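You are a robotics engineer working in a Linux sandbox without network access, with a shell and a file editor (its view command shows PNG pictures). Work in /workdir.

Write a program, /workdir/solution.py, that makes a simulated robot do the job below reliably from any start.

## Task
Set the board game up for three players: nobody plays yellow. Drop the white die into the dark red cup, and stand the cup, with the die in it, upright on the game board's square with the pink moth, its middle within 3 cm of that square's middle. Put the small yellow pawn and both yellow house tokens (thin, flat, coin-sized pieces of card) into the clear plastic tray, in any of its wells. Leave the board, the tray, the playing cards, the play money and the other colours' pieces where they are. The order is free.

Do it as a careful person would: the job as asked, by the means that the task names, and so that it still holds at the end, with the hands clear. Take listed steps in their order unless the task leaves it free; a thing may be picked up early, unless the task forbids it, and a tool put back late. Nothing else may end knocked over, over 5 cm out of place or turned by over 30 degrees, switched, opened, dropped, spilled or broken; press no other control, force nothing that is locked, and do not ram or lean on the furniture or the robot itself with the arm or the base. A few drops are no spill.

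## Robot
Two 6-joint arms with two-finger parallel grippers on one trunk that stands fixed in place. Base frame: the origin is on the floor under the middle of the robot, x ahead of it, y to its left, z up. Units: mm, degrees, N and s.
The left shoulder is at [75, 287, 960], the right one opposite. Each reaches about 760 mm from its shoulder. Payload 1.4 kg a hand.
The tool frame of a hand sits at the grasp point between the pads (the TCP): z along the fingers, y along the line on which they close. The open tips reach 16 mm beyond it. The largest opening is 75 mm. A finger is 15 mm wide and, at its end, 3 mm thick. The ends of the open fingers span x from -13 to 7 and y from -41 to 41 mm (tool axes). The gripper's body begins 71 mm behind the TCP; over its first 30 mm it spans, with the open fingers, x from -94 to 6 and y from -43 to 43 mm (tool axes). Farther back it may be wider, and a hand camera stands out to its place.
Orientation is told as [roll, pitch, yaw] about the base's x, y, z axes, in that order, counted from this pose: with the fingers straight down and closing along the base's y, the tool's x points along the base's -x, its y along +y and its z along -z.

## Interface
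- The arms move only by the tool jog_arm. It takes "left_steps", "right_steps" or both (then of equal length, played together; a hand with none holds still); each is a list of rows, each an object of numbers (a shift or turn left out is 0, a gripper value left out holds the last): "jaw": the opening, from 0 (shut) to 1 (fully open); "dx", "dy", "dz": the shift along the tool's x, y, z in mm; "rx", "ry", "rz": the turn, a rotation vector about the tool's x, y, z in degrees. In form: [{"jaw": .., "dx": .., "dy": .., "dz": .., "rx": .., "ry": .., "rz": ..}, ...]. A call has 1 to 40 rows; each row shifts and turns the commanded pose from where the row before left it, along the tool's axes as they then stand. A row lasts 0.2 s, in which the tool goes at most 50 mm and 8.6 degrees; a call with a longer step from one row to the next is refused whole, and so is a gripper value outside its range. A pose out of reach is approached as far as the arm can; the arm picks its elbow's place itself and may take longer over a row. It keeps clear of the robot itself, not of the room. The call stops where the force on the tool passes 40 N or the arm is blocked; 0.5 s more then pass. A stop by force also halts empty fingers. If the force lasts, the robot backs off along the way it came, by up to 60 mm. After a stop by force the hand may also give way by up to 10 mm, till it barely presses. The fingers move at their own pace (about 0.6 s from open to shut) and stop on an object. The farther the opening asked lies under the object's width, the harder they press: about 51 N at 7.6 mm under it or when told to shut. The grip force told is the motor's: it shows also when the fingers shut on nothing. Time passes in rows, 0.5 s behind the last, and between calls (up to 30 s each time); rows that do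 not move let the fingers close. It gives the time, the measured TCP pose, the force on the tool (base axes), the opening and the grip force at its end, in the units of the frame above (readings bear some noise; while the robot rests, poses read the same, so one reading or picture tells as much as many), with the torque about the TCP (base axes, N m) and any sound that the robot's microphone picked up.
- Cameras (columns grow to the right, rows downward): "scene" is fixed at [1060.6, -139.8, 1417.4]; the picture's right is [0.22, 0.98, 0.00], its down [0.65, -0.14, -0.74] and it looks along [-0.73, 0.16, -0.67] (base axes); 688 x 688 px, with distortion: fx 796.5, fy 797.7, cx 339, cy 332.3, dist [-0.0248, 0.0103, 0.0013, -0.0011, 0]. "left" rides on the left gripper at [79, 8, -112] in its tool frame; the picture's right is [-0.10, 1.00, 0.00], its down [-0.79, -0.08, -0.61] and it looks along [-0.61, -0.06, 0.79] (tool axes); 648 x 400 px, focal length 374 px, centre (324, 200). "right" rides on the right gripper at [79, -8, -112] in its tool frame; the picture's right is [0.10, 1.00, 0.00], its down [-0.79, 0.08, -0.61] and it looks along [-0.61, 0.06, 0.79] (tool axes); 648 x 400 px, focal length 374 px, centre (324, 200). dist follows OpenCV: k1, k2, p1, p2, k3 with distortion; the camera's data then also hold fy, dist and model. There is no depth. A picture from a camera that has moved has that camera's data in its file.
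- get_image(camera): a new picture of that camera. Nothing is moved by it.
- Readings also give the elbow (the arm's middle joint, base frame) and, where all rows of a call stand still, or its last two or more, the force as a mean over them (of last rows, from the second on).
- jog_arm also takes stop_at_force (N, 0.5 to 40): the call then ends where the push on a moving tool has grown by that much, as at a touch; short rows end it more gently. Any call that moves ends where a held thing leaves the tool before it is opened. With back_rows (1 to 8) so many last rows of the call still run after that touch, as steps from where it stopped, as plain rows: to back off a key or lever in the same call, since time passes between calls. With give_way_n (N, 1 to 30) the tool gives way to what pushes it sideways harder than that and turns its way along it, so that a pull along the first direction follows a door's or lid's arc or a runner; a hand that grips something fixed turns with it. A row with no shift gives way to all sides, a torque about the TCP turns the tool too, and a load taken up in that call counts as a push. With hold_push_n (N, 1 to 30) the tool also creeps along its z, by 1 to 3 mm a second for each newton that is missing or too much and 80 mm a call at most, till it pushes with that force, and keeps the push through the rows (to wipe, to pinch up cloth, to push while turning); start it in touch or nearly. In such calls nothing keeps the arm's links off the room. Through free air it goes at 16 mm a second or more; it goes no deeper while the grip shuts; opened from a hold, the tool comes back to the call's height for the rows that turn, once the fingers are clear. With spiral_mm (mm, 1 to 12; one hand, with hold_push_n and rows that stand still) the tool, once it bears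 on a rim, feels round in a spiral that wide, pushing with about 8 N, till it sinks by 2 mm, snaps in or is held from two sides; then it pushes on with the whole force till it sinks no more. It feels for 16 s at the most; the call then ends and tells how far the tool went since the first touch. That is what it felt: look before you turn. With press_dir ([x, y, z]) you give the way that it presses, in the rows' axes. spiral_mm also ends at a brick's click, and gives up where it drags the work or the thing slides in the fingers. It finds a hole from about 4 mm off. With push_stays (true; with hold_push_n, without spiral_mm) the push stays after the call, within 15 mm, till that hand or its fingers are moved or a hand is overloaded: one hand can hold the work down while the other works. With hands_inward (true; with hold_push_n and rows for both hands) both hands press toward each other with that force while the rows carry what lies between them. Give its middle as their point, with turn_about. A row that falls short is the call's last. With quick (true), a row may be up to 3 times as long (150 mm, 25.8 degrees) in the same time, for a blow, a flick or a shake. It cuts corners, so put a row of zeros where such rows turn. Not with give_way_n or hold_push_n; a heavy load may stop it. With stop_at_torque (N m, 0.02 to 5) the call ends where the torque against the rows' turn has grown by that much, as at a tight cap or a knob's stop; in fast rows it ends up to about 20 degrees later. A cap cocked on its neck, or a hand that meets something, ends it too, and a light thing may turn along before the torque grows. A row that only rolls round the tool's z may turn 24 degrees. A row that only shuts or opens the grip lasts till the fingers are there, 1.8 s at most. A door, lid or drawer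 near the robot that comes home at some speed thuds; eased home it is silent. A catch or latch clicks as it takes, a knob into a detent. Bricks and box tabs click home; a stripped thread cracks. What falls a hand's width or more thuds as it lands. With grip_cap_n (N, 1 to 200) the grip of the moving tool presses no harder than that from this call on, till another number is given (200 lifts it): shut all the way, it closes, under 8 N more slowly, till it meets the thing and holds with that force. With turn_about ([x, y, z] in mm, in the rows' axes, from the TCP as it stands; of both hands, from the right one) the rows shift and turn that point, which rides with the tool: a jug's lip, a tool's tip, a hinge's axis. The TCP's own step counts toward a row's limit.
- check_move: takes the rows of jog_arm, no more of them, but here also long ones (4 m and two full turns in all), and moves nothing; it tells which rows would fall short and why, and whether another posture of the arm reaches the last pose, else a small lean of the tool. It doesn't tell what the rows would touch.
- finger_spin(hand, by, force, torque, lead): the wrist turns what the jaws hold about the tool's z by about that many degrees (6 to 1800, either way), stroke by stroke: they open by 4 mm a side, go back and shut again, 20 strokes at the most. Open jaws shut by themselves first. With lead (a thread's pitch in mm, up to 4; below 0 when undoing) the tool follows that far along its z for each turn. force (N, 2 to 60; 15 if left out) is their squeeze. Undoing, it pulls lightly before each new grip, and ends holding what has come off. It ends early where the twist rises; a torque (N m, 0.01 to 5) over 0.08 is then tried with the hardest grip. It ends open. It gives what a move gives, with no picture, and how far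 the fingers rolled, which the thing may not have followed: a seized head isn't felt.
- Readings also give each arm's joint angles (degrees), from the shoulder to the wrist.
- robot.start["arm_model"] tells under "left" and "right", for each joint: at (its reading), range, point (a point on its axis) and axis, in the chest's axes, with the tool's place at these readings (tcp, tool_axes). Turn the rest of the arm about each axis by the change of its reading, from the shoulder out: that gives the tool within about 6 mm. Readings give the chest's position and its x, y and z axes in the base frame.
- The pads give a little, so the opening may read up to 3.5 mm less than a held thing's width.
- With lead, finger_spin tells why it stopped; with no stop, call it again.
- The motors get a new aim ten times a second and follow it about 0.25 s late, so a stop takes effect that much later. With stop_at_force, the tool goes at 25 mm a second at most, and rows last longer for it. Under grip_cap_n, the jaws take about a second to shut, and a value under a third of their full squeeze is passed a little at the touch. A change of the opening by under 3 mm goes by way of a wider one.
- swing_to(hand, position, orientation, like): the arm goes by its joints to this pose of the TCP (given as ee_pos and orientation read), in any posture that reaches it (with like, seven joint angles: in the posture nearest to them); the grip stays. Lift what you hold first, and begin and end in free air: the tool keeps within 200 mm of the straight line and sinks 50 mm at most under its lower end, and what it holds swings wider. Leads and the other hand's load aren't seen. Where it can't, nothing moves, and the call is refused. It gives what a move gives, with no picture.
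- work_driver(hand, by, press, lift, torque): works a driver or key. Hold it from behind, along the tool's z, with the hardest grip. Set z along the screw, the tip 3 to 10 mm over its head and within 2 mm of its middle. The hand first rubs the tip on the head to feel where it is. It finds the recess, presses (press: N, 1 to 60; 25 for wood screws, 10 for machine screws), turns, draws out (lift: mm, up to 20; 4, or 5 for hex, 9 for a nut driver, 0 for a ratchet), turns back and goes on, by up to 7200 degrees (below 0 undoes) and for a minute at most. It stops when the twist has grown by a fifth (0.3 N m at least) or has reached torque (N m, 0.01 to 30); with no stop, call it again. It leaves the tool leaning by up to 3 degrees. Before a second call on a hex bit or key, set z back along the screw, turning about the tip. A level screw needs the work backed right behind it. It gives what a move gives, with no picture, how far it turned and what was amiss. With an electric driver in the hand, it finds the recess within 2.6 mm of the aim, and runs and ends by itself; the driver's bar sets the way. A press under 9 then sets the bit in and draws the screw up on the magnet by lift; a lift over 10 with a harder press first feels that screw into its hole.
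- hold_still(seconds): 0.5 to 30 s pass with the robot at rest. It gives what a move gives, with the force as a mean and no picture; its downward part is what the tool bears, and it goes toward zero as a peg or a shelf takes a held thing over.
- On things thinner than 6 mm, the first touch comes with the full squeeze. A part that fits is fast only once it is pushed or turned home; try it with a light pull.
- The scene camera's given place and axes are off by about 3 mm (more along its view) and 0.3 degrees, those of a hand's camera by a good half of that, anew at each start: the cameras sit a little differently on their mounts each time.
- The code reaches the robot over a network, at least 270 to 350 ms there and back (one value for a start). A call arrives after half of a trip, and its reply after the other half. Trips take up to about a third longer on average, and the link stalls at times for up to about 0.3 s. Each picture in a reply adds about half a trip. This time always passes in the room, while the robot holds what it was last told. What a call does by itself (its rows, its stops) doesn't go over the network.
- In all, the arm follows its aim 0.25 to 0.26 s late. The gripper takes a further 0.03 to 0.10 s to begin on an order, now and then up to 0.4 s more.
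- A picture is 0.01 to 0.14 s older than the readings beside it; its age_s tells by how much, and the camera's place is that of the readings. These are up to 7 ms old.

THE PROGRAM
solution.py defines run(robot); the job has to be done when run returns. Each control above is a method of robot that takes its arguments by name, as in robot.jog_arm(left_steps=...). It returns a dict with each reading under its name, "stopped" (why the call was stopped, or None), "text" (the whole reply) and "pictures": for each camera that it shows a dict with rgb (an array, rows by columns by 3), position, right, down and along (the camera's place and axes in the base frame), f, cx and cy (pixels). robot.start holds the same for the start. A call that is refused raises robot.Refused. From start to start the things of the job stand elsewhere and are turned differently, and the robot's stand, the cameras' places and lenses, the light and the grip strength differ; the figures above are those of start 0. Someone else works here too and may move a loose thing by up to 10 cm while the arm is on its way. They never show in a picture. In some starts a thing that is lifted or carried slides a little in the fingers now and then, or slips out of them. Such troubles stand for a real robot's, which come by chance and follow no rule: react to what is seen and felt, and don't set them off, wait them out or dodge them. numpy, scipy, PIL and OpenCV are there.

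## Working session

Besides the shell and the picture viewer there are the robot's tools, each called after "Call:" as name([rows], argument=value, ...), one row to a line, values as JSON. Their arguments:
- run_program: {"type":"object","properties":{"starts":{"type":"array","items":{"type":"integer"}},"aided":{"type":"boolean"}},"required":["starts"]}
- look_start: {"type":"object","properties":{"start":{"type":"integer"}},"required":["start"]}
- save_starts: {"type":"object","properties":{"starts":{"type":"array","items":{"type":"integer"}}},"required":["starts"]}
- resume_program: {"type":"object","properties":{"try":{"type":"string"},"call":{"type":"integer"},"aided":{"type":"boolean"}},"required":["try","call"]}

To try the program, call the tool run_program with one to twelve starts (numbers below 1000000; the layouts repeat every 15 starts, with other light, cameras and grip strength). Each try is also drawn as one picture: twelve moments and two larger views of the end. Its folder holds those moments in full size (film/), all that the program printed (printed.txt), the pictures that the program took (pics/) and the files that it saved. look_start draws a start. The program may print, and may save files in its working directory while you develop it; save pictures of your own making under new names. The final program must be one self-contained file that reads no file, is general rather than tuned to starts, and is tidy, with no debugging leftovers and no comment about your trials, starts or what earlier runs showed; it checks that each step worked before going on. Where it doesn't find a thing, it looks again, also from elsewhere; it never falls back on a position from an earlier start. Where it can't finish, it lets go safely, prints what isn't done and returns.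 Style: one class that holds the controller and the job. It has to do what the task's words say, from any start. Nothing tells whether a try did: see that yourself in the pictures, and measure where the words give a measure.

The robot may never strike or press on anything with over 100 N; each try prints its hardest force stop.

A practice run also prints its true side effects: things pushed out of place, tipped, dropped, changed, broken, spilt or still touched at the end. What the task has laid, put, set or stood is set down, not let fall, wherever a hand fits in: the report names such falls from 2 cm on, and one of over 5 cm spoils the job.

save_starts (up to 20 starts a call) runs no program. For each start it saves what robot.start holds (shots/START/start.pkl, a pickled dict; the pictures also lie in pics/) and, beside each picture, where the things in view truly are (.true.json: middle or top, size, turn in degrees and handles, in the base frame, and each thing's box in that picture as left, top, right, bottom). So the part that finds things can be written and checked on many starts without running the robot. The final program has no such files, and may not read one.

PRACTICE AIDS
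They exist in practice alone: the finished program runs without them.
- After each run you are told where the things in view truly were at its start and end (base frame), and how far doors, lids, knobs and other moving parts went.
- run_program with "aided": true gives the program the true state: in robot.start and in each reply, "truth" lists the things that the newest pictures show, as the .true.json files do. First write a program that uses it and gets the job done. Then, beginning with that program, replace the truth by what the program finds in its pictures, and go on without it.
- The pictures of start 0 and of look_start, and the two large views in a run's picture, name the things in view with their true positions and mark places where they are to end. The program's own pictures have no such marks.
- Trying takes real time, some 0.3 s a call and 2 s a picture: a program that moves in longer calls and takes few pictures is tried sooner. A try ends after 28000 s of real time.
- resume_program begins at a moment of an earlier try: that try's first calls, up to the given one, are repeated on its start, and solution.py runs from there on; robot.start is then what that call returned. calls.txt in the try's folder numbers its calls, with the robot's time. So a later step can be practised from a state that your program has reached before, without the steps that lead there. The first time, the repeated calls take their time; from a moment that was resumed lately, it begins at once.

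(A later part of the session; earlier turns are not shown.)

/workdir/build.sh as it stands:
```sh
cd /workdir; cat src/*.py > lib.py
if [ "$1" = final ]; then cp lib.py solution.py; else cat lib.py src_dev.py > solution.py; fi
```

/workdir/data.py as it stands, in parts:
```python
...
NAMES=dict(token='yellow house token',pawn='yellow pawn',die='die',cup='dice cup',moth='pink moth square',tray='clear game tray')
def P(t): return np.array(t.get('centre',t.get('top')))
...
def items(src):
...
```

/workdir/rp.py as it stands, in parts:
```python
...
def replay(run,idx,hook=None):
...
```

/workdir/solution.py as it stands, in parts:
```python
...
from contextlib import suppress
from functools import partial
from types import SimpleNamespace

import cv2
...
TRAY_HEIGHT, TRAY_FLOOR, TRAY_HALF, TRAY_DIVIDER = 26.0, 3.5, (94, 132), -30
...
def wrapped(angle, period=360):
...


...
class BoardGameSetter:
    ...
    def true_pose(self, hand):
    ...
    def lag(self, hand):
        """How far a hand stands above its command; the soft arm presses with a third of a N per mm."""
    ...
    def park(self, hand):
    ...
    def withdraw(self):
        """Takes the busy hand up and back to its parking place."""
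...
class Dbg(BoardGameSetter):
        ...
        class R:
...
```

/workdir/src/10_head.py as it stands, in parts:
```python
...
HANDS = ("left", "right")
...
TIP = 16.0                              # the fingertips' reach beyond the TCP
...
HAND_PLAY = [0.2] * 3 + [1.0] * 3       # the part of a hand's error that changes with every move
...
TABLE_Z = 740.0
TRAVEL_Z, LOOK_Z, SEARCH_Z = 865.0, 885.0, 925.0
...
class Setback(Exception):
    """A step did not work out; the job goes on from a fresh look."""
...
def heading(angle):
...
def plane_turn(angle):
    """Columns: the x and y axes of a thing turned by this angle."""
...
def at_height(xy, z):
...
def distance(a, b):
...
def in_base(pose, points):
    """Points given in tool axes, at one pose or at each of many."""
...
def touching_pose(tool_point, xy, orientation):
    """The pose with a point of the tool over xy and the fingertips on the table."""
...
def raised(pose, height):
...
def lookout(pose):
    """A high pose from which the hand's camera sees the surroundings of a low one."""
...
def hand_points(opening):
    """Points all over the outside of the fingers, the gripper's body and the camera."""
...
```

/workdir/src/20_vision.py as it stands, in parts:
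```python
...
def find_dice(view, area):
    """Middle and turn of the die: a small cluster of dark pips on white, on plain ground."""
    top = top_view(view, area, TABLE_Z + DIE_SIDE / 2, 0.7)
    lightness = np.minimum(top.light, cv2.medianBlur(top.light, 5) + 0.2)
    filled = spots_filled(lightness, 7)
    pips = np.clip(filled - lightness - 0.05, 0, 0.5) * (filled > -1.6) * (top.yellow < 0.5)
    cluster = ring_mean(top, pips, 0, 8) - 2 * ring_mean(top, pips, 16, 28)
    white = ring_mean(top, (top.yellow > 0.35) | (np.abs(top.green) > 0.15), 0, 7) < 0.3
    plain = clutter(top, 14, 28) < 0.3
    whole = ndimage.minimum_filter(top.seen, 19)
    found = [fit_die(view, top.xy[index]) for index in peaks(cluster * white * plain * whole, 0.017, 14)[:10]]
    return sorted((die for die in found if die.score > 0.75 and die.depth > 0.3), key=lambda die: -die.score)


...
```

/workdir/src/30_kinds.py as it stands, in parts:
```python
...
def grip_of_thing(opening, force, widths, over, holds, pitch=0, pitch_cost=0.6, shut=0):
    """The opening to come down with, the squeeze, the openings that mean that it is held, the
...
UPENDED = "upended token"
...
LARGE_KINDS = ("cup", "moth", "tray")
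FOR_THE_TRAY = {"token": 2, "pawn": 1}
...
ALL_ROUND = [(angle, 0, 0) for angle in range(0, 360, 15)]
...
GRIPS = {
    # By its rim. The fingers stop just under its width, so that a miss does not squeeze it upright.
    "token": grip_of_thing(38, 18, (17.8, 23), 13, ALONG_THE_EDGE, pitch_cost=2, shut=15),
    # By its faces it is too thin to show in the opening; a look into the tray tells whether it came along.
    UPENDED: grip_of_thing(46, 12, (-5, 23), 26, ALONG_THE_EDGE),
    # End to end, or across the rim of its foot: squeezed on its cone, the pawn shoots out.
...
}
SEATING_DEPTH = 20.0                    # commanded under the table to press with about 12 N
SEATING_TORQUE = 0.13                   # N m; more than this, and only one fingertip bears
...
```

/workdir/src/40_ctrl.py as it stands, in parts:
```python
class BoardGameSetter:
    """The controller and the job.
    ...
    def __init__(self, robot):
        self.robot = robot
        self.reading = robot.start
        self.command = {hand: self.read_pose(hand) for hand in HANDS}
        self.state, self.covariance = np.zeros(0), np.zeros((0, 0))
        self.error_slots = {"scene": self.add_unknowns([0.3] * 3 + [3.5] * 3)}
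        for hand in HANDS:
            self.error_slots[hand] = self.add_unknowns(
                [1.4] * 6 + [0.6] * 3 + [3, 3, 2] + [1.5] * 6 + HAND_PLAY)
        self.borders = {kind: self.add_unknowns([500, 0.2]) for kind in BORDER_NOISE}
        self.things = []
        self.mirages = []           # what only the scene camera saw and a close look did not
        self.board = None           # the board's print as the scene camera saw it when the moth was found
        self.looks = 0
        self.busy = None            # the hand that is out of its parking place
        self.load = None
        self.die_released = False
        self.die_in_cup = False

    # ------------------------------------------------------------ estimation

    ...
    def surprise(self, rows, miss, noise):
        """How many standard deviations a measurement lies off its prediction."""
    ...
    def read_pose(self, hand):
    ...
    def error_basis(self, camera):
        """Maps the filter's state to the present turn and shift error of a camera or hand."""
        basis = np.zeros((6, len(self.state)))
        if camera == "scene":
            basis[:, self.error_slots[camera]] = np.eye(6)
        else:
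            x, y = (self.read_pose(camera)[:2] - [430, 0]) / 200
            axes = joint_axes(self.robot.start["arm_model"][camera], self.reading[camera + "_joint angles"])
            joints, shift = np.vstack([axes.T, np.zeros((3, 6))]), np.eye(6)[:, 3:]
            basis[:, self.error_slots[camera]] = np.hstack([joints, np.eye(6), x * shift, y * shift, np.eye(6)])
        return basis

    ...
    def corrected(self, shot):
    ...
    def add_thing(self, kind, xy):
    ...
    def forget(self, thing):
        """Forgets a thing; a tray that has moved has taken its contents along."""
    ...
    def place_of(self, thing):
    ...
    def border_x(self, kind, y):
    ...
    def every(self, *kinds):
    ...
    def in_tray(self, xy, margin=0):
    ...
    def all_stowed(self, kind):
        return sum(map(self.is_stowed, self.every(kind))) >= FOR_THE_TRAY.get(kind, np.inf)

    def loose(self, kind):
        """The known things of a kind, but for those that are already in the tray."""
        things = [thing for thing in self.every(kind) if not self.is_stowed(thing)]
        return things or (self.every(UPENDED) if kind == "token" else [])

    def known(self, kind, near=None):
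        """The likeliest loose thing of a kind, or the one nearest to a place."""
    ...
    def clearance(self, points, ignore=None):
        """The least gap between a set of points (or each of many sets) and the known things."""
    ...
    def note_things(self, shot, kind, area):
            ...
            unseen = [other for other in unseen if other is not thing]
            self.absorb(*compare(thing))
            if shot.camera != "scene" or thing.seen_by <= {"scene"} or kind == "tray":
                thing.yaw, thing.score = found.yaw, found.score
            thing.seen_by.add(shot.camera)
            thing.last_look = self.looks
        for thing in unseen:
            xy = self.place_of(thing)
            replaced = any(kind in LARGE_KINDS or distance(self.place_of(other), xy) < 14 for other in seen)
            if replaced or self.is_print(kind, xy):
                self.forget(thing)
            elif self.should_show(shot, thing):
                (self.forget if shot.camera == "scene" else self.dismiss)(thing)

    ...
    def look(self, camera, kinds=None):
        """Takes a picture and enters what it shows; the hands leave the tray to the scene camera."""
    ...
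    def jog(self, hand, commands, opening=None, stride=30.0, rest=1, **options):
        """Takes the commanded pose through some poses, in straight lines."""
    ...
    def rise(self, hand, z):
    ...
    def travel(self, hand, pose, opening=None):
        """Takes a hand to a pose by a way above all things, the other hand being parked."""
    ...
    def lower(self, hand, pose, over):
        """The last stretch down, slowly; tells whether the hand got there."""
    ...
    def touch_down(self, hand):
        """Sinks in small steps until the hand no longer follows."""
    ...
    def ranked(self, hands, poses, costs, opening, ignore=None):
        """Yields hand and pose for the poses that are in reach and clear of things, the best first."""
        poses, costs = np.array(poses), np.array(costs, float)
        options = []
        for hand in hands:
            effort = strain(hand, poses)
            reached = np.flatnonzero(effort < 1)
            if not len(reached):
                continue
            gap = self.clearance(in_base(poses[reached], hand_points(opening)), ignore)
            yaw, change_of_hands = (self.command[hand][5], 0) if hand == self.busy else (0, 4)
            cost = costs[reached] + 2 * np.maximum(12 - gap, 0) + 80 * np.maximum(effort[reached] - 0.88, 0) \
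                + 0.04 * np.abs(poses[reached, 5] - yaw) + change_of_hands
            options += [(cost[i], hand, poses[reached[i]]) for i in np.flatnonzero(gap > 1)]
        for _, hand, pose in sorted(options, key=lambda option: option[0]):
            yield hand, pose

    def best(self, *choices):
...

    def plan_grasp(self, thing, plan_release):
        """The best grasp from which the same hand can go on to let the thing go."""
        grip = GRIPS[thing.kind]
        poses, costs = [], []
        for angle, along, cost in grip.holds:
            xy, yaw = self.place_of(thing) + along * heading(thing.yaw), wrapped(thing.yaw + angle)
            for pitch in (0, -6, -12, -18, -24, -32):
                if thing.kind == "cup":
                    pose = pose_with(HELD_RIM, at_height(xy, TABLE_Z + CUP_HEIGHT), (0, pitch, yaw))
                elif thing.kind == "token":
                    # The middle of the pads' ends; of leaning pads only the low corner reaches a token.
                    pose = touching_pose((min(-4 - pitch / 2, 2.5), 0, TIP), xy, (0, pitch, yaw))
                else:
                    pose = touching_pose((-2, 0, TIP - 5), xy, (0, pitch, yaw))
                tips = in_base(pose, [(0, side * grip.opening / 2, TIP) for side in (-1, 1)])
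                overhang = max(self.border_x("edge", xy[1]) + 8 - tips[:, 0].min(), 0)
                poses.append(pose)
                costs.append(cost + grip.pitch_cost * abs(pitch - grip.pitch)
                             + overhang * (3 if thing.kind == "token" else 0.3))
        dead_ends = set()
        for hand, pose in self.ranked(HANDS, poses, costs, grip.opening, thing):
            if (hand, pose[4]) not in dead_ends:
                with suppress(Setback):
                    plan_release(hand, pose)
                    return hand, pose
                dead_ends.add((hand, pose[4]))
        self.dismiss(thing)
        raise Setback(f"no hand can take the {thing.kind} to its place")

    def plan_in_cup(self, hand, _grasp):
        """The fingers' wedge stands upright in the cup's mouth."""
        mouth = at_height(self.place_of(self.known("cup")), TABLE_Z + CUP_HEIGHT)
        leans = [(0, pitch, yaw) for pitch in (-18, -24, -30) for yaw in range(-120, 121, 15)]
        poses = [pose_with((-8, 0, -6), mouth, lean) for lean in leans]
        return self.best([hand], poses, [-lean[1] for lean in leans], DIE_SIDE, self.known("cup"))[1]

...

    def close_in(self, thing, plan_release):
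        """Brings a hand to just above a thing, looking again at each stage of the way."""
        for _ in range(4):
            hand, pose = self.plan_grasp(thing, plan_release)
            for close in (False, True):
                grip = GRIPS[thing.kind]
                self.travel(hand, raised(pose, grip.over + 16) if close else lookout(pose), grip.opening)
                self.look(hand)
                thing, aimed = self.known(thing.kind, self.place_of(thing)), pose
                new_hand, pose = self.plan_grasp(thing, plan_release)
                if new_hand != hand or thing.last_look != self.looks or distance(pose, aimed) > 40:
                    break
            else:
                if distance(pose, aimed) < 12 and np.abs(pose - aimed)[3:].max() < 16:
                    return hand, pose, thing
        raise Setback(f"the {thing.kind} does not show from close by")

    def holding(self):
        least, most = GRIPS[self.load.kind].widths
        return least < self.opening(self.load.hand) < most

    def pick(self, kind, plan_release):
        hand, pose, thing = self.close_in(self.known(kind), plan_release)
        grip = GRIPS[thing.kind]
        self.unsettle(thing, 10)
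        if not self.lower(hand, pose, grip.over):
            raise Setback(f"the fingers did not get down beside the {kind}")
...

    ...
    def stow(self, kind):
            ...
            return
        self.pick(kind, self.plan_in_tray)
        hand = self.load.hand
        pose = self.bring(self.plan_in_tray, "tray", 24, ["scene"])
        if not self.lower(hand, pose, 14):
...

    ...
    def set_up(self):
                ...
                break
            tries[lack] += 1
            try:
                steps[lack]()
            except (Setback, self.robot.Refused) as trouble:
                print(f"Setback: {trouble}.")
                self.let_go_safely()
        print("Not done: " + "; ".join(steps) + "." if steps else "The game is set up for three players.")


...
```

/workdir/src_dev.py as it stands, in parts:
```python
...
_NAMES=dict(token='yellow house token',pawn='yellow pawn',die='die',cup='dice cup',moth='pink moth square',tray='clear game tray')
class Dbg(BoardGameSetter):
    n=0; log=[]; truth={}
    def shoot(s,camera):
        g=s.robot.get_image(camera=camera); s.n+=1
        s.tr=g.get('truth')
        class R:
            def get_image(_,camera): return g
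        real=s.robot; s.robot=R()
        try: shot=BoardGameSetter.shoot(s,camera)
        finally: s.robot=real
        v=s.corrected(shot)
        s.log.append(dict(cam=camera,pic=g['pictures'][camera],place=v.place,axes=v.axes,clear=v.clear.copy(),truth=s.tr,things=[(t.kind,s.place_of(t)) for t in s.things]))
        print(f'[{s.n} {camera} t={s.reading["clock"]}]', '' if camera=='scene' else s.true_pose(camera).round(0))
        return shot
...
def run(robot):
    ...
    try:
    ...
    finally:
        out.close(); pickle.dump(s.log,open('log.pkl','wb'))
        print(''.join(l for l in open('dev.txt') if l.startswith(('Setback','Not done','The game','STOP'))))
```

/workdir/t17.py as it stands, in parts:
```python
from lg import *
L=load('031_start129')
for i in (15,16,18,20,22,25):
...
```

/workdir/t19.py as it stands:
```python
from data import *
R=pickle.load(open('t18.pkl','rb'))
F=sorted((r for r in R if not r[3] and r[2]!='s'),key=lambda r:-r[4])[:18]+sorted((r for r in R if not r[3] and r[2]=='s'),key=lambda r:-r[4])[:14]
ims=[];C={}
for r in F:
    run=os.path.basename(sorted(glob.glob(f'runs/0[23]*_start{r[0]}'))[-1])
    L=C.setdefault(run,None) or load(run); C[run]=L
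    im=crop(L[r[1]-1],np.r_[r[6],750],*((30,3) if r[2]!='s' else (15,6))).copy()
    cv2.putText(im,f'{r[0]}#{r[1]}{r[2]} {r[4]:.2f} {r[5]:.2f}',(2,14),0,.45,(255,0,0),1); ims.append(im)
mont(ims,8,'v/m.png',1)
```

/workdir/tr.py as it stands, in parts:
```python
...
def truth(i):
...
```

View /workdir/v/m.png

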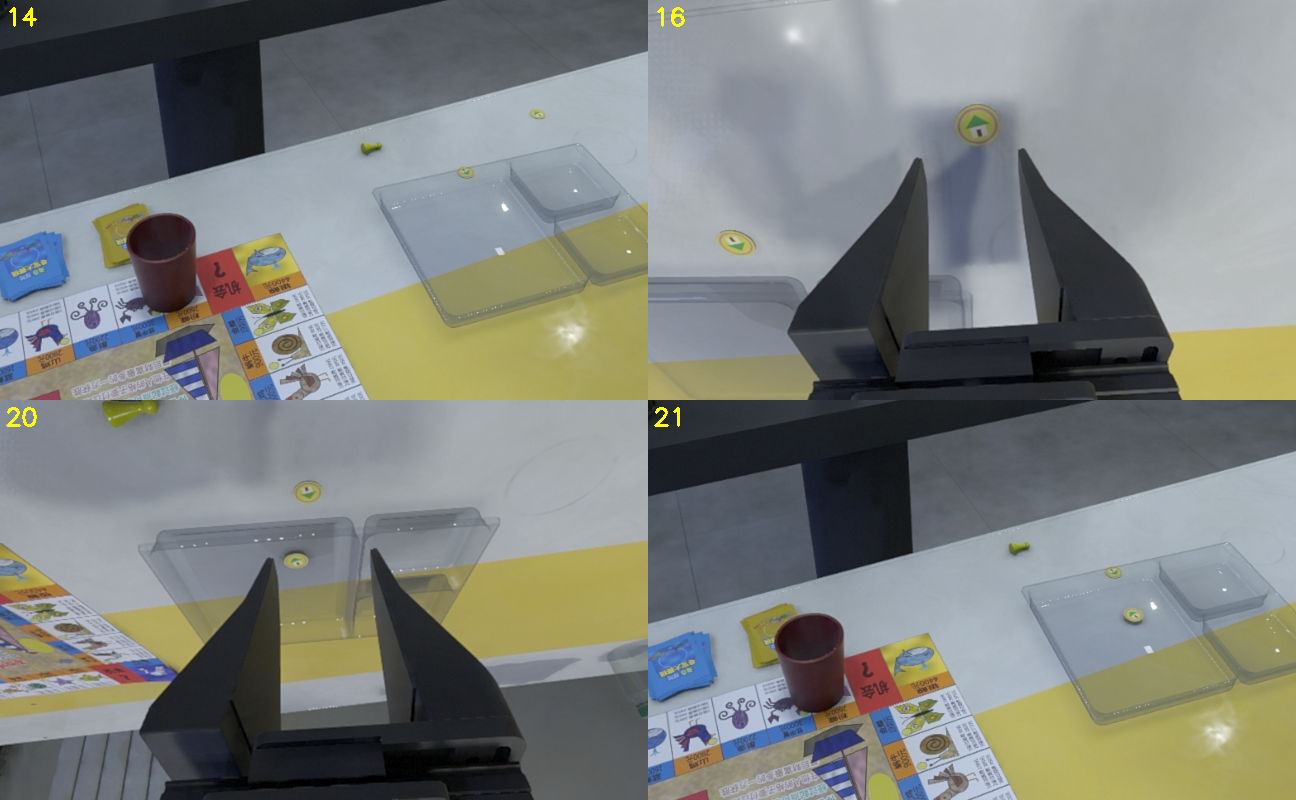

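```bash
cd /workdir && sed -i "s#run=os.path.basename(sorted(glob.glob(f'runs/0\[23\]\*_start{r\[0\]}'))\[-1\])#run=[os.path.basename(x) for x in sorted(glob.glob(f'runs/0*_start{r[0]}')) if x[5:8] in ('027','029','031')][-1]#" t19.py && python t19.py
```

```text
(no output)
```

View /workdir/v/m.png

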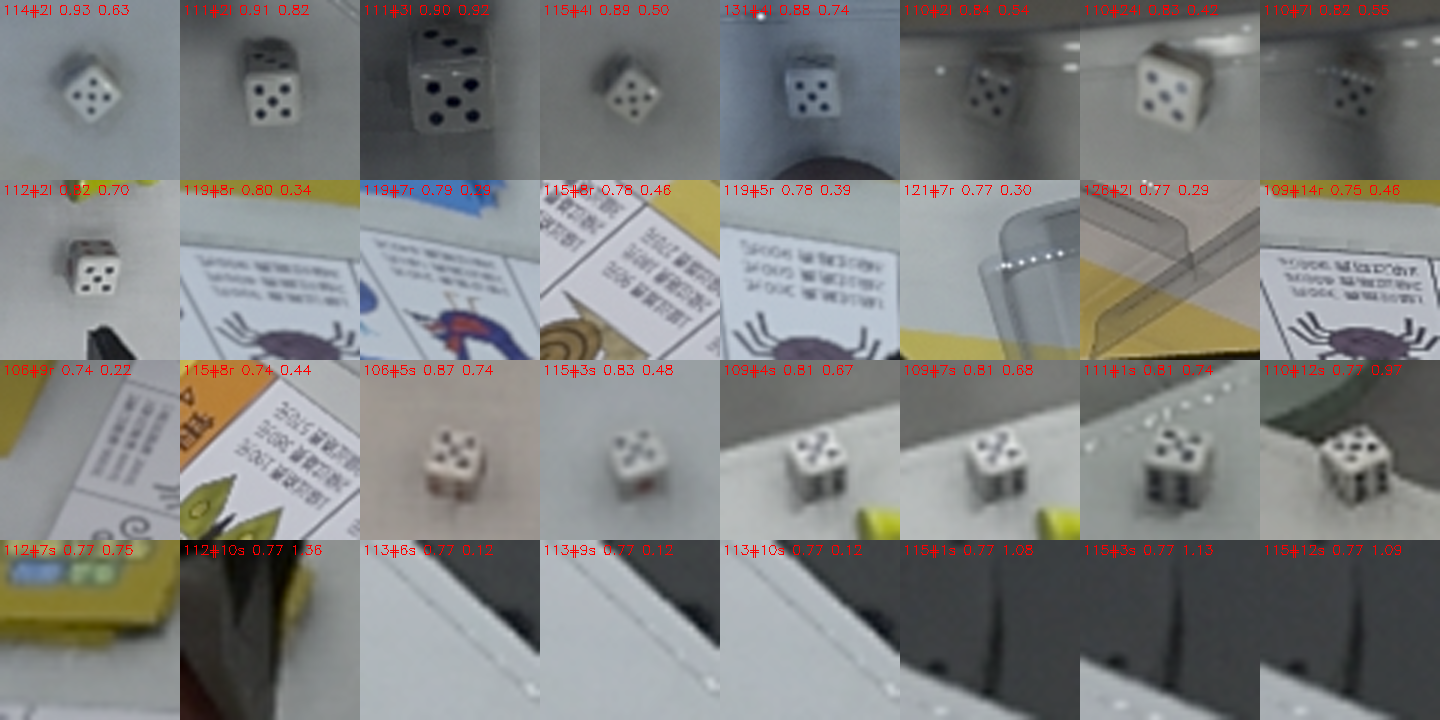

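```bash
cd /workdir && mkdir -p old/src_031 && cp src/*.py old/src_031/ && python - <<'E'
import re
def sub(path,a,b):
    s=open(path).read(); assert s.count(a)==1,(a,s.count(a)); open(path,'w').write(s.replace(a,b))
V,K,C='src/20_vision.py','src/30_kinds.py','src/40_ctrl.py'
sub(V,'die.depth > 0.3)','die.depth > 0.18)')
sub(K,'''SEATING_DEPTH =''','''SHUT_FINGERS = grip_of_thing(0, 10, (-5, 5), 13, ALL_ROUND)
CRAMPED, DRAWN_OUT = 27.0, 35.0         # a token this near to another thing is first drawn this far away
SEATING_DEPTH =''') if 'SEATING_DEPTH =' in open(K).read() else print('not in K')
E
grep -n "SEATING_DEPTH =" src/*.py; python - <<'E'
import sys; sys.path.insert(0,'/workdir')
import os; os.chdir('/workdir')
from data import *
for s in range(15):
    T=truth(s); tray=[t for t in T if t['name']==NAMES['tray']][0]
    out=[]
    for t in T:
        if t['name'] in (NAMES['token'],NAMES['pawn'],NAMES['die']):
            loc=(P(t)[:2]-P(tray)[:2])@plane_turn(tray.get('turn',tray.get('yaw',0)))
            out.append((t['name'][-5:],loc.round().tolist()))
    print(s,tray.get('size'),tray.get('turn'),out)
E
```

```text
src/30_kinds.py:48:SEATING_DEPTH = 20.0                    # commanded under the table to press with about 12 N
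0 [186.0, 262.0, 26.0] None [('die', [-175.0, 136.0]), (' pawn', [-99.0, 169.0]), ('token', [-31.0, 167.0]), ('token', [12.0, 186.0])]
1 [186.0, 262.0, 26.0] None [('die', [-50.0, 228.0]), (' pawn', [-2.0, 232.0]), ('token', [90.0, 188.0]), ('token', [213.0, 92.0])]
2 [186.0, 262.0, 26.0] None [('die', [124.0, 157.0]), (' pawn', [138.0, 110.0]), ('token', [182.0, -6.0]), ('token', [215.0, -99.0])]
3 [186.0, 262.0, 26.0] None [('die', [-177.0, -112.0]), (' pawn', [-186.0, -37.0]), ('token', [-158.0, 90.0]), ('token', [-167.0, 269.0])]
4 [186.0, 262.0, 26.0] None [('die', [59.0, 253.0]), (' pawn', [52.0, 224.0]), ('token', [168.0, 93.0]), ('token', [162.0, 148.0])]
5 [186.0, 262.0, 26.0] None [('die', [-197.0, -161.0]), (' pawn', [-177.0, -78.0]), ('token', [-205.0, 56.0]), ('token', [-202.0, 214.0])]
6 [186.0, 262.0, 26.0] None [('die', [-164.0, -205.0]), (' pawn', [-149.0, -132.0]), ('token', [-180.0, -159.0]), ('token', [-131.0, 120.0])]
7 [186.0, 262.0, 26.0] None [('die', [171.0, 80.0]), (' pawn', [199.0, 74.0]), ('token', [161.0, 118.0]), ('token', [212.0, -252.0])]
8 [186.0, 262.0, 26.0] None [('die', [-160.0, -213.0]), (' pawn', [-164.0, -121.0]), ('token', [-238.0, 98.0]), ('token', [-186.0, 184.0])]
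9 [186.0, 262.0, 26.0] None [('die', [182.0, 162.0]), (' pawn', [186.0, 94.0]), ('token', [187.0, -137.0]), ('token', [169.0, -19.0])]
10 [186.0, 262.0, 26.0] None [('die', [-174.0, -58.0]), (' pawn', [-175.0, 21.0]), ('token', [-187.0, 66.0]), ('token', [-122.0, 315.0])]
11 [186.0, 262.0, 26.0] None [('die', [181.0, -190.0]), (' pawn', [52.0, -189.0]), ('token', [103.0, -162.0]), ('token', [-282.0, -255.0])]
12 [186.0, 262.0, 26.0] None [('die', [-123.0, -110.0]), (' pawn', [-145.0, -7.0]), ('token', [-182.0, 90.0]), ('token', [-180.0, 234.0])]
13 [186.0, 262.0, 26.0] None [('die', [-34.0, 239.0]), (' pawn', [42.0, 187.0]), ('token', [221.0, 103.0]), ('token', [222.0, 53.0])]
14 [186.0, 262.0, 26.0] None [('die', [198.0, 104.0]), (' pawn', [168.0, 25.0]), ('token', [134.0, -163.0]), ('token', [130.0, -236.0])]
```

```bash
cd /workdir && cat > ed.py <<'E'
def sub(path,a,b):
    s=open(path).read(); assert s.count(a)==1,(a,s.count(a)); open(path,'w').write(s.replace(a,b))
H,V,K,C='src/10_head.py','src/20_vision.py','src/30_kinds.py','src/40_ctrl.py'
E
python - <<'E'
from ed import *
sub(K,'''SHUT_FINGERS = grip_of_thing(0, 10, (-5, 5), 13, ALL_ROUND)
CRAMPED, DRAWN_OUT = 27.0, 35.0         # a token this near to another thing is first drawn this far away
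''','''SHUT_FINGERS = grip_of_thing(0, 10, (-5, 5), 17, ALL_ROUND)
CRAMPED, DRAWN_OUT = 25.0, 40.0         # a token this near to the tray is first drawn this far away
''')
# error model
sub(C,'''                [1.4] * 6 + [0.6] * 3 + [3, 3, 2] + [1.5] * 6 + HAND_PLAY)''',
'''                [1.4] * 6 + [0.6] * 3 + [3, 3, 2] + [1.5] * 6 + [0.8] * 3 + HAND_PLAY)''')
sub(C,'''            x, y = (self.read_pose(camera)[:2] - [430, 0]) / 200
''','''            x, y, pitch = (self.read_pose(camera)[[0, 1, 4]] - [430, 0, 0]) / [200, 200, 20]
''')
sub(C,'''            joints, shift = np.vstack([axes.T, np.zeros((3, 6))]), np.eye(6)[:, 3:]
            basis[:, self.error_slots[camera]] = np.hstack([joints, np.eye(6), x * shift, y * shift, np.eye(6)])
''','''            tilt, shift = np.hsplit(np.eye(6), 2)
            basis[:, self.error_slots[camera]] = np.hstack(
                [tilt @ axes.T, np.eye(6), x * shift, y * shift, pitch * tilt, np.eye(6)])
''')
# counting
sub(C,'''        return sum(map(self.is_stowed, self.every(kind))) >= FOR_THE_TRAY.get(kind, np.inf)
''','''        things = self.every(kind)
        return len(things) >= FOR_THE_TRAY.get(kind, np.inf) and all(map(self.is_stowed, things))
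''')
sub(C,'''        return things or (self.every(UPENDED) if kind == "token" else [])
''','''        return things or (self.every(UPENDED) if kind == "token" and not self.all_stowed(kind) else [])
''')
sub(C,'''            replaced = any(kind in LARGE_KINDS or distance(self.place_of(other), xy) < 14 for other in seen)
''','''            replaced = any(kind in LARGE_KINDS or distance(self.place_of(other), xy) < 19 for other in seen)
''')
# spoilt approaches
sub(C,'''        self.load = None
        self.die_released = False
''','''        self.load = None
        self.approach = None        # the hand and pose that were last aimed at a thing
        self.spoilt = []            # the approaches that ended in a setback
        self.die_released = False
''')
sub(C,'''                + 0.04 * np.abs(poses[reached, 5] - yaw) + change_of_hands
''','''                + 0.04 * np.abs(poses[reached, 5] - yaw) + change_of_hands
            for pose in (pose for tried, pose in self.spoilt if tried == hand):
                cost += 20 * np.maximum(1 - np.linalg.norm((poses[reached] - pose) / LIKE_POSES, axis=1), 0)
''')
sub(K,'''SEATING_DEPTH =''','''LIKE_POSES = (40, 40, 40, 15, 15, 45)   # poses that differ by less are apt to fail alike
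SEATING_DEPTH =''')
sub(C,'''            tries[lack] += 1
            try:
                steps[lack]()
            except (Setback, self.robot.Refused) as trouble:
                print(f"Setback: {trouble}.")
''','''            tries[lack] += 1
            self.approach = None
            try:
                steps[lack]()
            except (Setback, self.robot.Refused) as trouble:
                print(f"Setback: {trouble}.")
                self.spoilt += [self.approach] if self.approach else []
''')
# close_in
sub(C,'''    def plan_grasp(self, thing, plan_release):''','''    def plan_grasp(self, plan_release, thing):''')
sub(C,'''                    return hand, pose
                dead_ends''','''                    return hand, pose, grip
                dead_ends''')
sub(C,'''    def plan_in_cup(self, hand, _grasp):''','''    def way_out(self, token):
        """The level direction that leads a token to the most room on the table."""
        ways = heading(np.arange(0, 360, 10)).T
        ends = at_height(self.place_of(token) + DRAWN_OUT * ways, TABLE_Z)
        room = np.minimum(self.clearance(ends[:, None], token), ends[:, 0] - self.border_x("edge", ends[:, 1]))
        return ways[np.where([self.in_tray(end[:2]) for end in ends], 0, room).argmax()]

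    def plan_touch(self, token):
        """Shut fingertips on top of a token, rather on its middle than on its free side."""
        way = self.way_out(token)
        options = [(off, pitch, yaw) for off in (0, 3, 6, 9) for pitch in (0, -10, -20) for yaw in range(-120, 121, 10)]
        poses = [touching_pose((6 * (pitch < 0), 0, TIP), self.place_of(token) + off * way, (0, pitch, yaw))
                 for off, pitch, yaw in options]
        return *self.best(HANDS, poses, [off ** 2 / 4 - pitch / 2 for off, pitch, _ in options], 0, token), SHUT_FINGERS

    def plan_in_cup(self, hand, _grasp):''')
a=open(C).read(); i=a.index('    def close_in('); j=a.index('    def holding(')
a=a[:i]+'''    def close_in(self, thing, plan):
        """Brings a hand to just above a thing, looking again at each stage of the way."""
        for _ in range(4):
            hand, pose, grip = plan(thing)
            for close in (False, True):
                self.approach = hand, pose
                self.travel(hand, raised(pose, grip.over + 16) if close else lookout(pose), grip.opening)
                self.look(hand)
                thing, aimed = self.known(thing.kind, self.place_of(thing)), pose
                new_hand, pose, grip = plan(thing)
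                if new_hand != hand or distance(pose, aimed) > 40:
                    break
            else:
                settled = distance(pose, aimed) < 12 and np.abs(pose - aimed)[3:].max() < 16
                if settled and thing.last_look == self.looks:
                    return hand, pose, grip, thing
        raise Setback(f"the {thing.kind} does not show from close by")

    def draw_out(self, token):
        """Slides a token that leaves the open fingers no room over the table, under the shut fingertips."""
        hand, pose, grip, token = self.close_in(token, self.plan_touch)
        shift = DRAWN_OUT * self.way_out(token)
        self.unsettle(token, 20)
        if not self.lower(hand, pose, grip.over):
            raise Setback("the fingers did not get down onto the token")
        self.touch_down(hand)
        self.jog(hand, [self.command[hand] + np.pad(shift, (0, 4))], stride=4)
        self.state[token.slots] += shift
        self.rise(hand, TRAVEL_Z)

'''+a[j:]
open(C,'w').write(a)
sub(C,'''        hand, pose, thing = self.close_in(self.known(kind), plan_release)
        grip = GRIPS[thing.kind]
''','''        hand, pose, grip, thing = self.close_in(self.known(kind), partial(self.plan_grasp, plan_release))
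''')
sub(C,'''            return
        self.pick(kind, self.plan_in_tray)
''','''            return
        thing = self.known(kind)
        if thing.kind == "token" and self.in_tray(self.place_of(thing), CRAMPED):
            self.draw_out(thing)
        self.pick(kind, self.plan_in_tray)
''')
E
python - <<'E'
s=open('/workdir/src_dev.py').read()
s=s.replace("class Dbg(BoardGameSetter):\n    n=0; log=[]; truth={}\n","""class Dbg(BoardGameSetter):
    n=0; log=[]; truth={}; ev=[]
    def add_unknowns(s,spreads,values=0.0):
        r=BoardGameSetter.add_unknowns(s,spreads,values); s.ev.append(('add',r,np.array(spreads,float),s.state[r].copy())); return r
    def unsettle(s,t,sp):
        BoardGameSetter.unsettle(s,t,sp); s.ev.append(('uns',t.slots,sp))
    def absorb(s,rows,miss,noise):
        s.ev.append(('abs',rows.copy(),miss+rows@s.state,noise,miss.copy(),s.surprise(rows,miss,noise))); BoardGameSetter.absorb(s,rows,miss,noise)
    def draw_out(s,t):
        print('== draw out',s.place_of(t),s.way_out(t)); BoardGameSetter.draw_out(s,t)
""")
s=s.replace("        v=s.corrected(shot)\n","""        v=s.corrected(shot)
        s.ev.append(('look',camera,s.n)+(() if camera=='scene' else (s.read_pose(camera),np.array(s.reading[camera+'_joint angles']),s.command[camera].copy())))
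""")
s=s.replace("pickle.dump(s.log,open('log.pkl','wb'))","pickle.dump(s.log,open('log.pkl','wb')); pickle.dump((s.ev,s.error_slots,real.start['arm_model']),open('ev.pkl','wb'))")
open('/workdir/src_dev.py','w').write(s)
E
sh build.sh && python -c "import lib" && python - <<'E'
import sys; sys.path.insert(0,'/workdir')
from rp import *
import time
c=replay('031_start129',[1,2,3])
tray=c.known('tray'); print(c.place_of(tray),tray.yaw)
for t in c.every('die','cup'): c.forget(t)
for loc in [(95.5,0),(100,0),(105,0),(113,0),(118,50),(96,134),(60,134),(60,-134),(0,136),(0,-140),(-60,-140)]:
    t=c.add_thing('token',c.place_of(tray)+plane_turn(tray.yaw)@loc); t0=time.time()
    try: h,p,g=c.plan_touch(t); print(loc,c.place_of(t),c.way_out(t),h,p,c.clearance(in_base(p,hand_points(0)),t).round(1),round(time.time()-t0,2))
    except Setback as e: print(loc,e)
    c.forget(t)
E
```

```text
1 scene edge [330.32   0.  ] stripe [581.99   0.  ] [('cup', array([399., -90.])), ('moth', array([ 496., -172.])), ('tray', array([571., 176.])), ('token', array([403., 211.])), ('token', array([396., 330.])), ('pawn', array([376., 100.])), ('die', array([375.,  31.]))]
2 left edge [327.61   0.  ] stripe [579.74   0.  ] [('cup', array([ 400., -101.])), ('token', array([401., 198.])), ('pawn', array([375.,  90.])), ('die', array([373.,  21.]))]
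3 left edge [327.56  -0.  ] stripe [579.83   0.  ] [('token', array([401., 200.])), ('pawn', array([375.,  91.])), ('die', array([373.,  22.]))]
[569.04 166.58] 176.0
(95.5, 0) [473.78 173.24] [-0.94 -0.34] left [ 465.32  170.17  756.      0.      0.   -100.  ] 1.3 0.08
(100, 0) [469.29 173.56] [-0.94 -0.34] left [ 463.65  171.51  756.      0.      0.   -100.  ] 3.0 0.08
(105, 0) [464.3  173.91] [-0.87 -0.5 ] left [461.7  172.41 756.     0.     0.   -90.  ] 3.9 0.08
(113, 0) [456.32 174.47] [-0.77 -0.64] left [ 456.32  174.47  756.      0.      0.   -100.  ] 9.3 0.09
(118, 50) [447.84 124.94] [-0.94  0.34] left [ 447.84  124.94  756.      0.      0.   -100.  ] 13.1 0.08
(96, 134) [463.93  39.61] [-0.77 -0.64] left [461.74  37.55 757.09   0.   -20.   -50.  ] 2.8 0.08
(60, 134) [499.84  37.09] [-0. -1.] left [500.01  28.09 757.09   0.   -20.     0.  ] 2.9 0.06
(60, -134) [518.54 304.44] [0. 1.] left [518.54 313.57 756.8    0.   -10.    90.  ] 1.6 0.07
(0, 136) no clear pose is in reach
(0, -140) [578.81 306.24] [0. 1.] left [578.97 309.21 757.09   0.   -20.   -10.  ] 2.4 0.05
(-60, -140) no clear pose is in reach
```

```bash
cd /workdir && python - <<'E'
from ed import *
sub(C,'''        options = [(off, pitch, yaw) for off in (0, 3, 6, 9) for pitch in (0, -10, -20) for yaw in range(-120, 121, 10)]
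''','''        options = list(product((0, 3, 6, 9), (0, -10, -20, -30), range(-120, 121, 10)))
''')
sub(C,'''        return *self.best(HANDS, poses, [off ** 2 / 4 - pitch / 2 for off, pitch, _ in options], 0, token), SHUT_FINGERS
''','''        hand, pose = self.best(HANDS, poses, [off ** 2 / 4 - pitch / 2 for off, pitch, _ in options], 0, token)
        return hand, pose, SHUT_FINGERS
''')
sub(H,'from functools import partial\n','from functools import partial\nfrom itertools import product\n')
E
cat > exp9.py <<'E'

class Exp(Dbg):
    def open_steps(s):
        return {k:v for k,v in BoardGameSetter.open_steps(s).items() if 'token' in k}
    def set_up(s):
        for hand in HANDS: s.park(hand)
        s.look('scene')
        for t,d in zip(sorted(s.every('token'),key=lambda t:distance(s.place_of(t),s.place_of(s.known('tray')))),(4,14)):
          try:
            tray=s.known('tray'); R=plane_turn(tray.yaw); loc=(s.place_of(t)-s.place_of(tray))@R
            near=np.clip(loc,-np.array(TRAY_HALF)+[0,25],np.array(TRAY_HALF)-[0,25]) if abs(loc[0])>100 else np.clip(loc,-np.array(TRAY_HALF),TRAY_HALF)
            n=R@(np.array([np.sign(loc[0]),0]) if abs(loc[0])>100 else np.array([0,np.sign(loc[1])]))
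            goal=s.place_of(tray)+R@near+d*n
            yaw=wrapped(np.degrees(np.arctan2(n[1],n[0]))+90,180)
            def plan(t):
                ps=[touching_pose((0,0,TIP),s.place_of(t)+7*n,(0,0,y)) for y in (yaw,yaw-180,yaw+180)]
                return (*s.best(HANDS,ps,[0]*3,0,t),SHUT_FINGERS)
            print('== shove',s.place_of(t),goal)
            hand,pose,grip,t=s.close_in(t,plan)
            s.lower(hand,pose,17); s.touch_down(hand)
            goal=s.place_of(tray)+R@near+d*n; start=s.true_pose(hand); shift=goal-s.place_of(t)
            for k in range(3):
                s.jog(hand,[s.command[hand]+np.pad(start[:2]+shift-s.true_pose(hand)[:2],(0,4))*(0.85 if k==0 else 1)],stride=5)
                print('  shoved',s.true_pose(hand)-start,shift,s.lag(hand))
            s.state[t.slots]=goal; s.unsettle(t,20); s.rise(hand,TRAVEL_Z); s.look(hand)
          except Setback as e: print('shove failed',e)
          s.withdraw(); s.look('scene')
        BoardGameSetter.set_up(s)
Dbg=Exp
E
sh build.sh && cat exp9.py >> solution.py
```

```text
(no output)
```

Call:
run_program(starts=[9,3,5,0], aided=true)

```text
start 9: the program ran to its end; ended at 231 s after 109 calls; force stops 0; side effects: none; picture: runs/032_start9/film.png
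truly, at the start (base frame, mm): die middle [373.0, 34.0, 746.0], turned 127.0 degrees; dice cup middle [400.0, -86.0, 778.0], turned 66.0 degrees; pink moth square top [495.0, -169.0, 741.0], turned -90.0 degrees; yellow pawn middle [375.0, 103.0, 745.0], turned -90.0 degrees; clear game tray middle [568.0, 180.0, 753.0], turned 175.0 degrees; yellow house token middle [394.0, 333.0, 740.0], turned 99.0 degrees; yellow house token middle [401.0, 214.0, 740.0], turned 69.0 degrees; yellow-backed silver whale card middle [403.0, -197.0, 746.0]; yellow-backed golden moth card middle [400.0, -197.0, 744.0]; yellow-backed white egret card middle [403.0, -197.0, 745.0]; yellow-backed night moth card middle [399.0, -197.0, 743.0]; yellow-backed red crane card middle [402.0, -198.0, 745.0]; yellow-backed sand crab card middle [397.0, -199.0, 742.0]; yellow-backed purple crab card middle [393.0, -199.0, 740.0]; yellow-backed turtle card middle [395.0, -201.0, 741.0]; yellow-backed speckled hen card middle [401.0, -200.0, 744.0]
truly, at the end (base frame, mm): die middle [373.0, 34.0, 746.0], turned 127.0 degrees; dice cup middle [400.0, -86.0, 778.0], turned 66.0 degrees; pink moth square top [495.0, -169.0, 741.0], turned -90.0 degrees; yellow pawn middle [375.0, 103.0, 745.0], turned -90.0 degrees; clear game tray middle [577.0, 179.0, 753.0], turned 174.0 degrees; yellow house token middle [493.0, 225.0, 766.0], turned 104.0 degrees; yellow house token middle [536.0, 161.0, 744.0], turned 75.0 degrees; blue-backed golden carp card middle [404.0, -302.0, 746.0]; blue-backed squid card middle [400.0, -307.0, 741.0]; blue-backed pink moth card middle [399.0, -297.0, 740.0]; blue-backed golden pheasant card middle [407.0, -303.0, 745.0]; blue-backed yellow fish card middle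 [403.0, -309.0, 742.0]; blue-backed red beetle card middle [405.0, -307.0, 743.0]; blue-backed blue whale card middle [402.0, -293.0, 741.0]; blue-backed green carp card middle [407.0, -298.0, 745.0]; blue-backed brown snail card middle [407.0, -306.0, 744.0]
STOP stopped in row 8 (left hand): the held thing left the tool; the commanded pose is now the measured one
Setback: a move ended early: stopped in row 8 (left hand): the held thing left the tool; the commanded pose is now the measured one.
The game is set up for three players.

start 3: the program ran to its end; ended at 340 s after 153 calls; force stops 0; side effects: none; picture: runs/032_start3/film.png
truly, at the start (base frame, mm): die middle [383.0, -22.0, 746.0], turned 19.0 degrees; dice cup middle [365.0, -142.0, 778.0], turned 155.0 degrees; pink moth square top [495.0, -219.0, 741.0], turned -90.0 degrees; yellow pawn middle [375.0, 53.0, 745.0], turned -90.0 degrees; clear game tray middle [562.0, 87.0, 753.0], turned -1.0 degrees; yellow house token middle [406.0, 180.0, 740.0], turned -148.0 degrees; yellow house token middle [400.0, 359.0, 740.0], turned -128.0 degrees; yellow-backed silver whale card middle [403.0, -247.0, 746.0]; yellow-backed golden moth card middle [400.0, -247.0, 744.0]; yellow-backed night moth card middle [399.0, -247.0, 743.0]; yellow-backed red crane card middle [402.0, -248.0, 745.0]; yellow-backed sand crab card middle [397.0, -249.0, 742.0]; yellow-backed purple crab card middle [393.0, -249.0, 740.0]; yellow-backed turtle card middle [395.0, -251.0, 741.0]; yellow-backed speckled hen card middle [401.0, -250.0, 744.0]; yellow-backed starfish card middle [406.0, -253.0, 742.0]
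truly, at the end (base frame, mm): die middle [383.0, -22.0, 746.0], turned 19.0 degrees; dice cup middle [365.0, -142.0, 778.0], turned 155.0 degrees; pink moth square top [495.0, -219.0, 741.0], turned -90.0 degrees; yellow pawn middle [375.0, 53.0, 745.0], turned -90.0 degrees; clear game tray middle [569.0, 86.0, 753.0], turned -4.0 degrees; yellow house token middle [522.0, 164.0, 744.0], turned -137.0 degrees; yellow house token middle [529.0, 117.0, 744.0], turned -136.0 degrees; blue-backed golden carp card middle [404.0, -352.0, 746.0]; blue-backed pink moth card middle [399.0, -347.0, 740.0]; blue-backed blue whale card middle [402.0, -343.0, 741.0]; blue-backed squid card middle [400.0, -357.0, 741.0]; blue-backed golden pheasant card middle [407.0, -353.0, 745.0]; blue-backed green snail card middle [405.0, -342.0, 742.0]; blue-backed green carp card middle [407.0, -348.0, 745.0]; yellow-backed turtle card middle [395.0, -251.0, 741.0]; yellow-backed purple crab card middle [393.0, -249.0, 740.0]
Setback: the token is not in the fingers.
Setback: the token is not in the fingers.
The game is set up for three players.

start 5: the program ran to its end; ended at 307 s after 147 calls; force stops 0; side effects: none; picture: runs/032_start5/film.png
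truly, at the start (base frame, mm): die middle [338.0, -24.0, 746.0], turned -115.0 degrees; dice cup middle [400.0, -83.0, 778.0], turned 178.0 degrees; pink moth square top [495.0, -218.0, 741.0], turned -90.0 degrees; yellow pawn middle [375.0, 53.0, 745.0], turned -90.0 degrees; clear game tray middle [564.0, 93.0, 753.0], turned -12.0 degrees; yellow house token middle [375.0, 190.0, 740.0], turned -105.0 degrees; yellow house token middle [411.0, 344.0, 740.0], turned -18.0 degrees; yellow-backed silver whale card middle [403.0, -246.0, 746.0]; yellow-backed golden moth card middle [401.0, -247.0, 744.0]; yellow-backed night moth card middle [400.0, -247.0, 743.0]; yellow-backed red crane card middle [403.0, -248.0, 745.0]; yellow-backed sand crab card middle [398.0, -249.0, 742.0]; yellow-backed purple crab card middle [394.0, -249.0, 740.0]; yellow-backed turtle card middle [396.0, -251.0, 741.0]; yellow-backed speckled hen card middle [402.0, -250.0, 744.0]; yellow-backed starfish card middle [407.0, -253.0, 742.0]
truly, at the end (base frame, mm): die middle [338.0, -24.0, 746.0], turned -115.0 degrees; dice cup middle [400.0, -83.0, 778.0], turned 178.0 degrees; pink moth square top [495.0, -218.0, 741.0], turned -90.0 degrees; yellow pawn middle [375.0, 53.0, 745.0], turned -90.0 degrees; clear game tray middle [576.0, 89.0, 753.0], turned -14.0 degrees; yellow house token middle [559.0, 175.0, 744.0], turned -166.0 degrees; yellow house token middle [541.0, 123.0, 744.0], turned -31.0 degrees; blue-backed golden carp card middle [405.0, -352.0, 746.0]; blue-backed pink moth card middle [400.0, -347.0, 740.0]; blue-backed blue whale card middle [403.0, -343.0, 741.0]; blue-backed squid card middle [401.0, -357.0, 741.0]; blue-backed golden pheasant card middle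 [407.0, -353.0, 745.0]; blue-backed green carp card middle [408.0, -348.0, 745.0]; blue-backed green snail card middle [406.0, -342.0, 742.0]; blue-backed yellow fish card middle [404.0, -359.0, 742.0]; blue-backed grey heron card middle [408.0, -344.0, 744.0]
STOP stopped in row 4 (left hand): the held thing left the tool; the commanded pose is now the measured one
Setback: a move ended early: stopped in row 4 (left hand): the held thing left the tool; the commanded pose is now the measured one.
The game is set up for three players.

start 0: the program ran to its end; ended at 242 s after 111 calls; force stops 0; side effects: none; picture: runs/032_start0/film.png
truly, at the start (base frame, mm): die middle [458.0, -23.0, 746.0], turned -150.0 degrees; dice cup middle [424.0, -136.0, 778.0], turned 129.0 degrees; pink moth square top [545.0, -219.0, 741.0], turned -90.0 degrees; yellow pawn middle [425.0, 53.0, 745.0], turned -90.0 degrees; clear game tray middle [594.0, 152.0, 753.0], turned 90.0 degrees; yellow house token middle [427.0, 121.0, 740.0], turned -105.0 degrees; yellow house token middle [408.0, 164.0, 740.0], turned 20.0 degrees; yellow-backed golden moth card middle [450.0, -247.0, 744.0]; yellow-backed silver whale card middle [453.0, -247.0, 746.0]; yellow-backed night moth card middle [449.0, -247.0, 743.0]; yellow-backed white egret card middle [453.0, -247.0, 745.0]; yellow-backed sand crab card middle [447.0, -249.0, 742.0]; yellow-backed purple crab card middle [443.0, -249.0, 740.0]; yellow-backed red crane card middle [452.0, -248.0, 745.0]; yellow-backed turtle card middle [445.0, -251.0, 741.0]; yellow-backed speckled hen card middle [451.0, -250.0, 744.0]
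truly, at the end (base frame, mm): die middle [458.0, -23.0, 746.0], turned -150.0 degrees; dice cup middle [424.0, -136.0, 778.0], turned 129.0 degrees; pink moth square top [545.0, -219.0, 741.0], turned -90.0 degrees; yellow pawn middle [425.0, 53.0, 745.0], turned -90.0 degrees; clear game tray middle [603.0, 152.0, 753.0], turned 91.0 degrees; yellow house token middle [527.0, 175.0, 744.0], turned -105.0 degrees; yellow house token middle [515.0, 139.0, 744.0], turned 16.0 degrees; blue-backed pink moth card middle [449.0, -347.0, 740.0]; blue-backed golden carp card middle [454.0, -352.0, 746.0]; blue-backed blue whale card middle [452.0, -343.0, 741.0]; blue-backed squid card middle [450.0, -357.0, 741.0]; blue-backed golden pheasant card middle [457.0, -353.0, 745.0]; yellow-backed purple crab card middle [443.0, -249.0, 740.0]; blue-backed green snail card middle [455.0, -342.0, 742.0]; yellow-backed turtle card middle [445.0, -251.0, 741.0]; blue-backed green carp card middle [457.0, -348.0, 745.0]
STOP stopped in row 6 (left hand): the held thing left the tool; the commanded pose is now the measured one
Setback: a move ended early: stopped in row 6 (left hand): the held thing left the tool; the commanded pose is now the measured one.
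The game is set up for three players.
```

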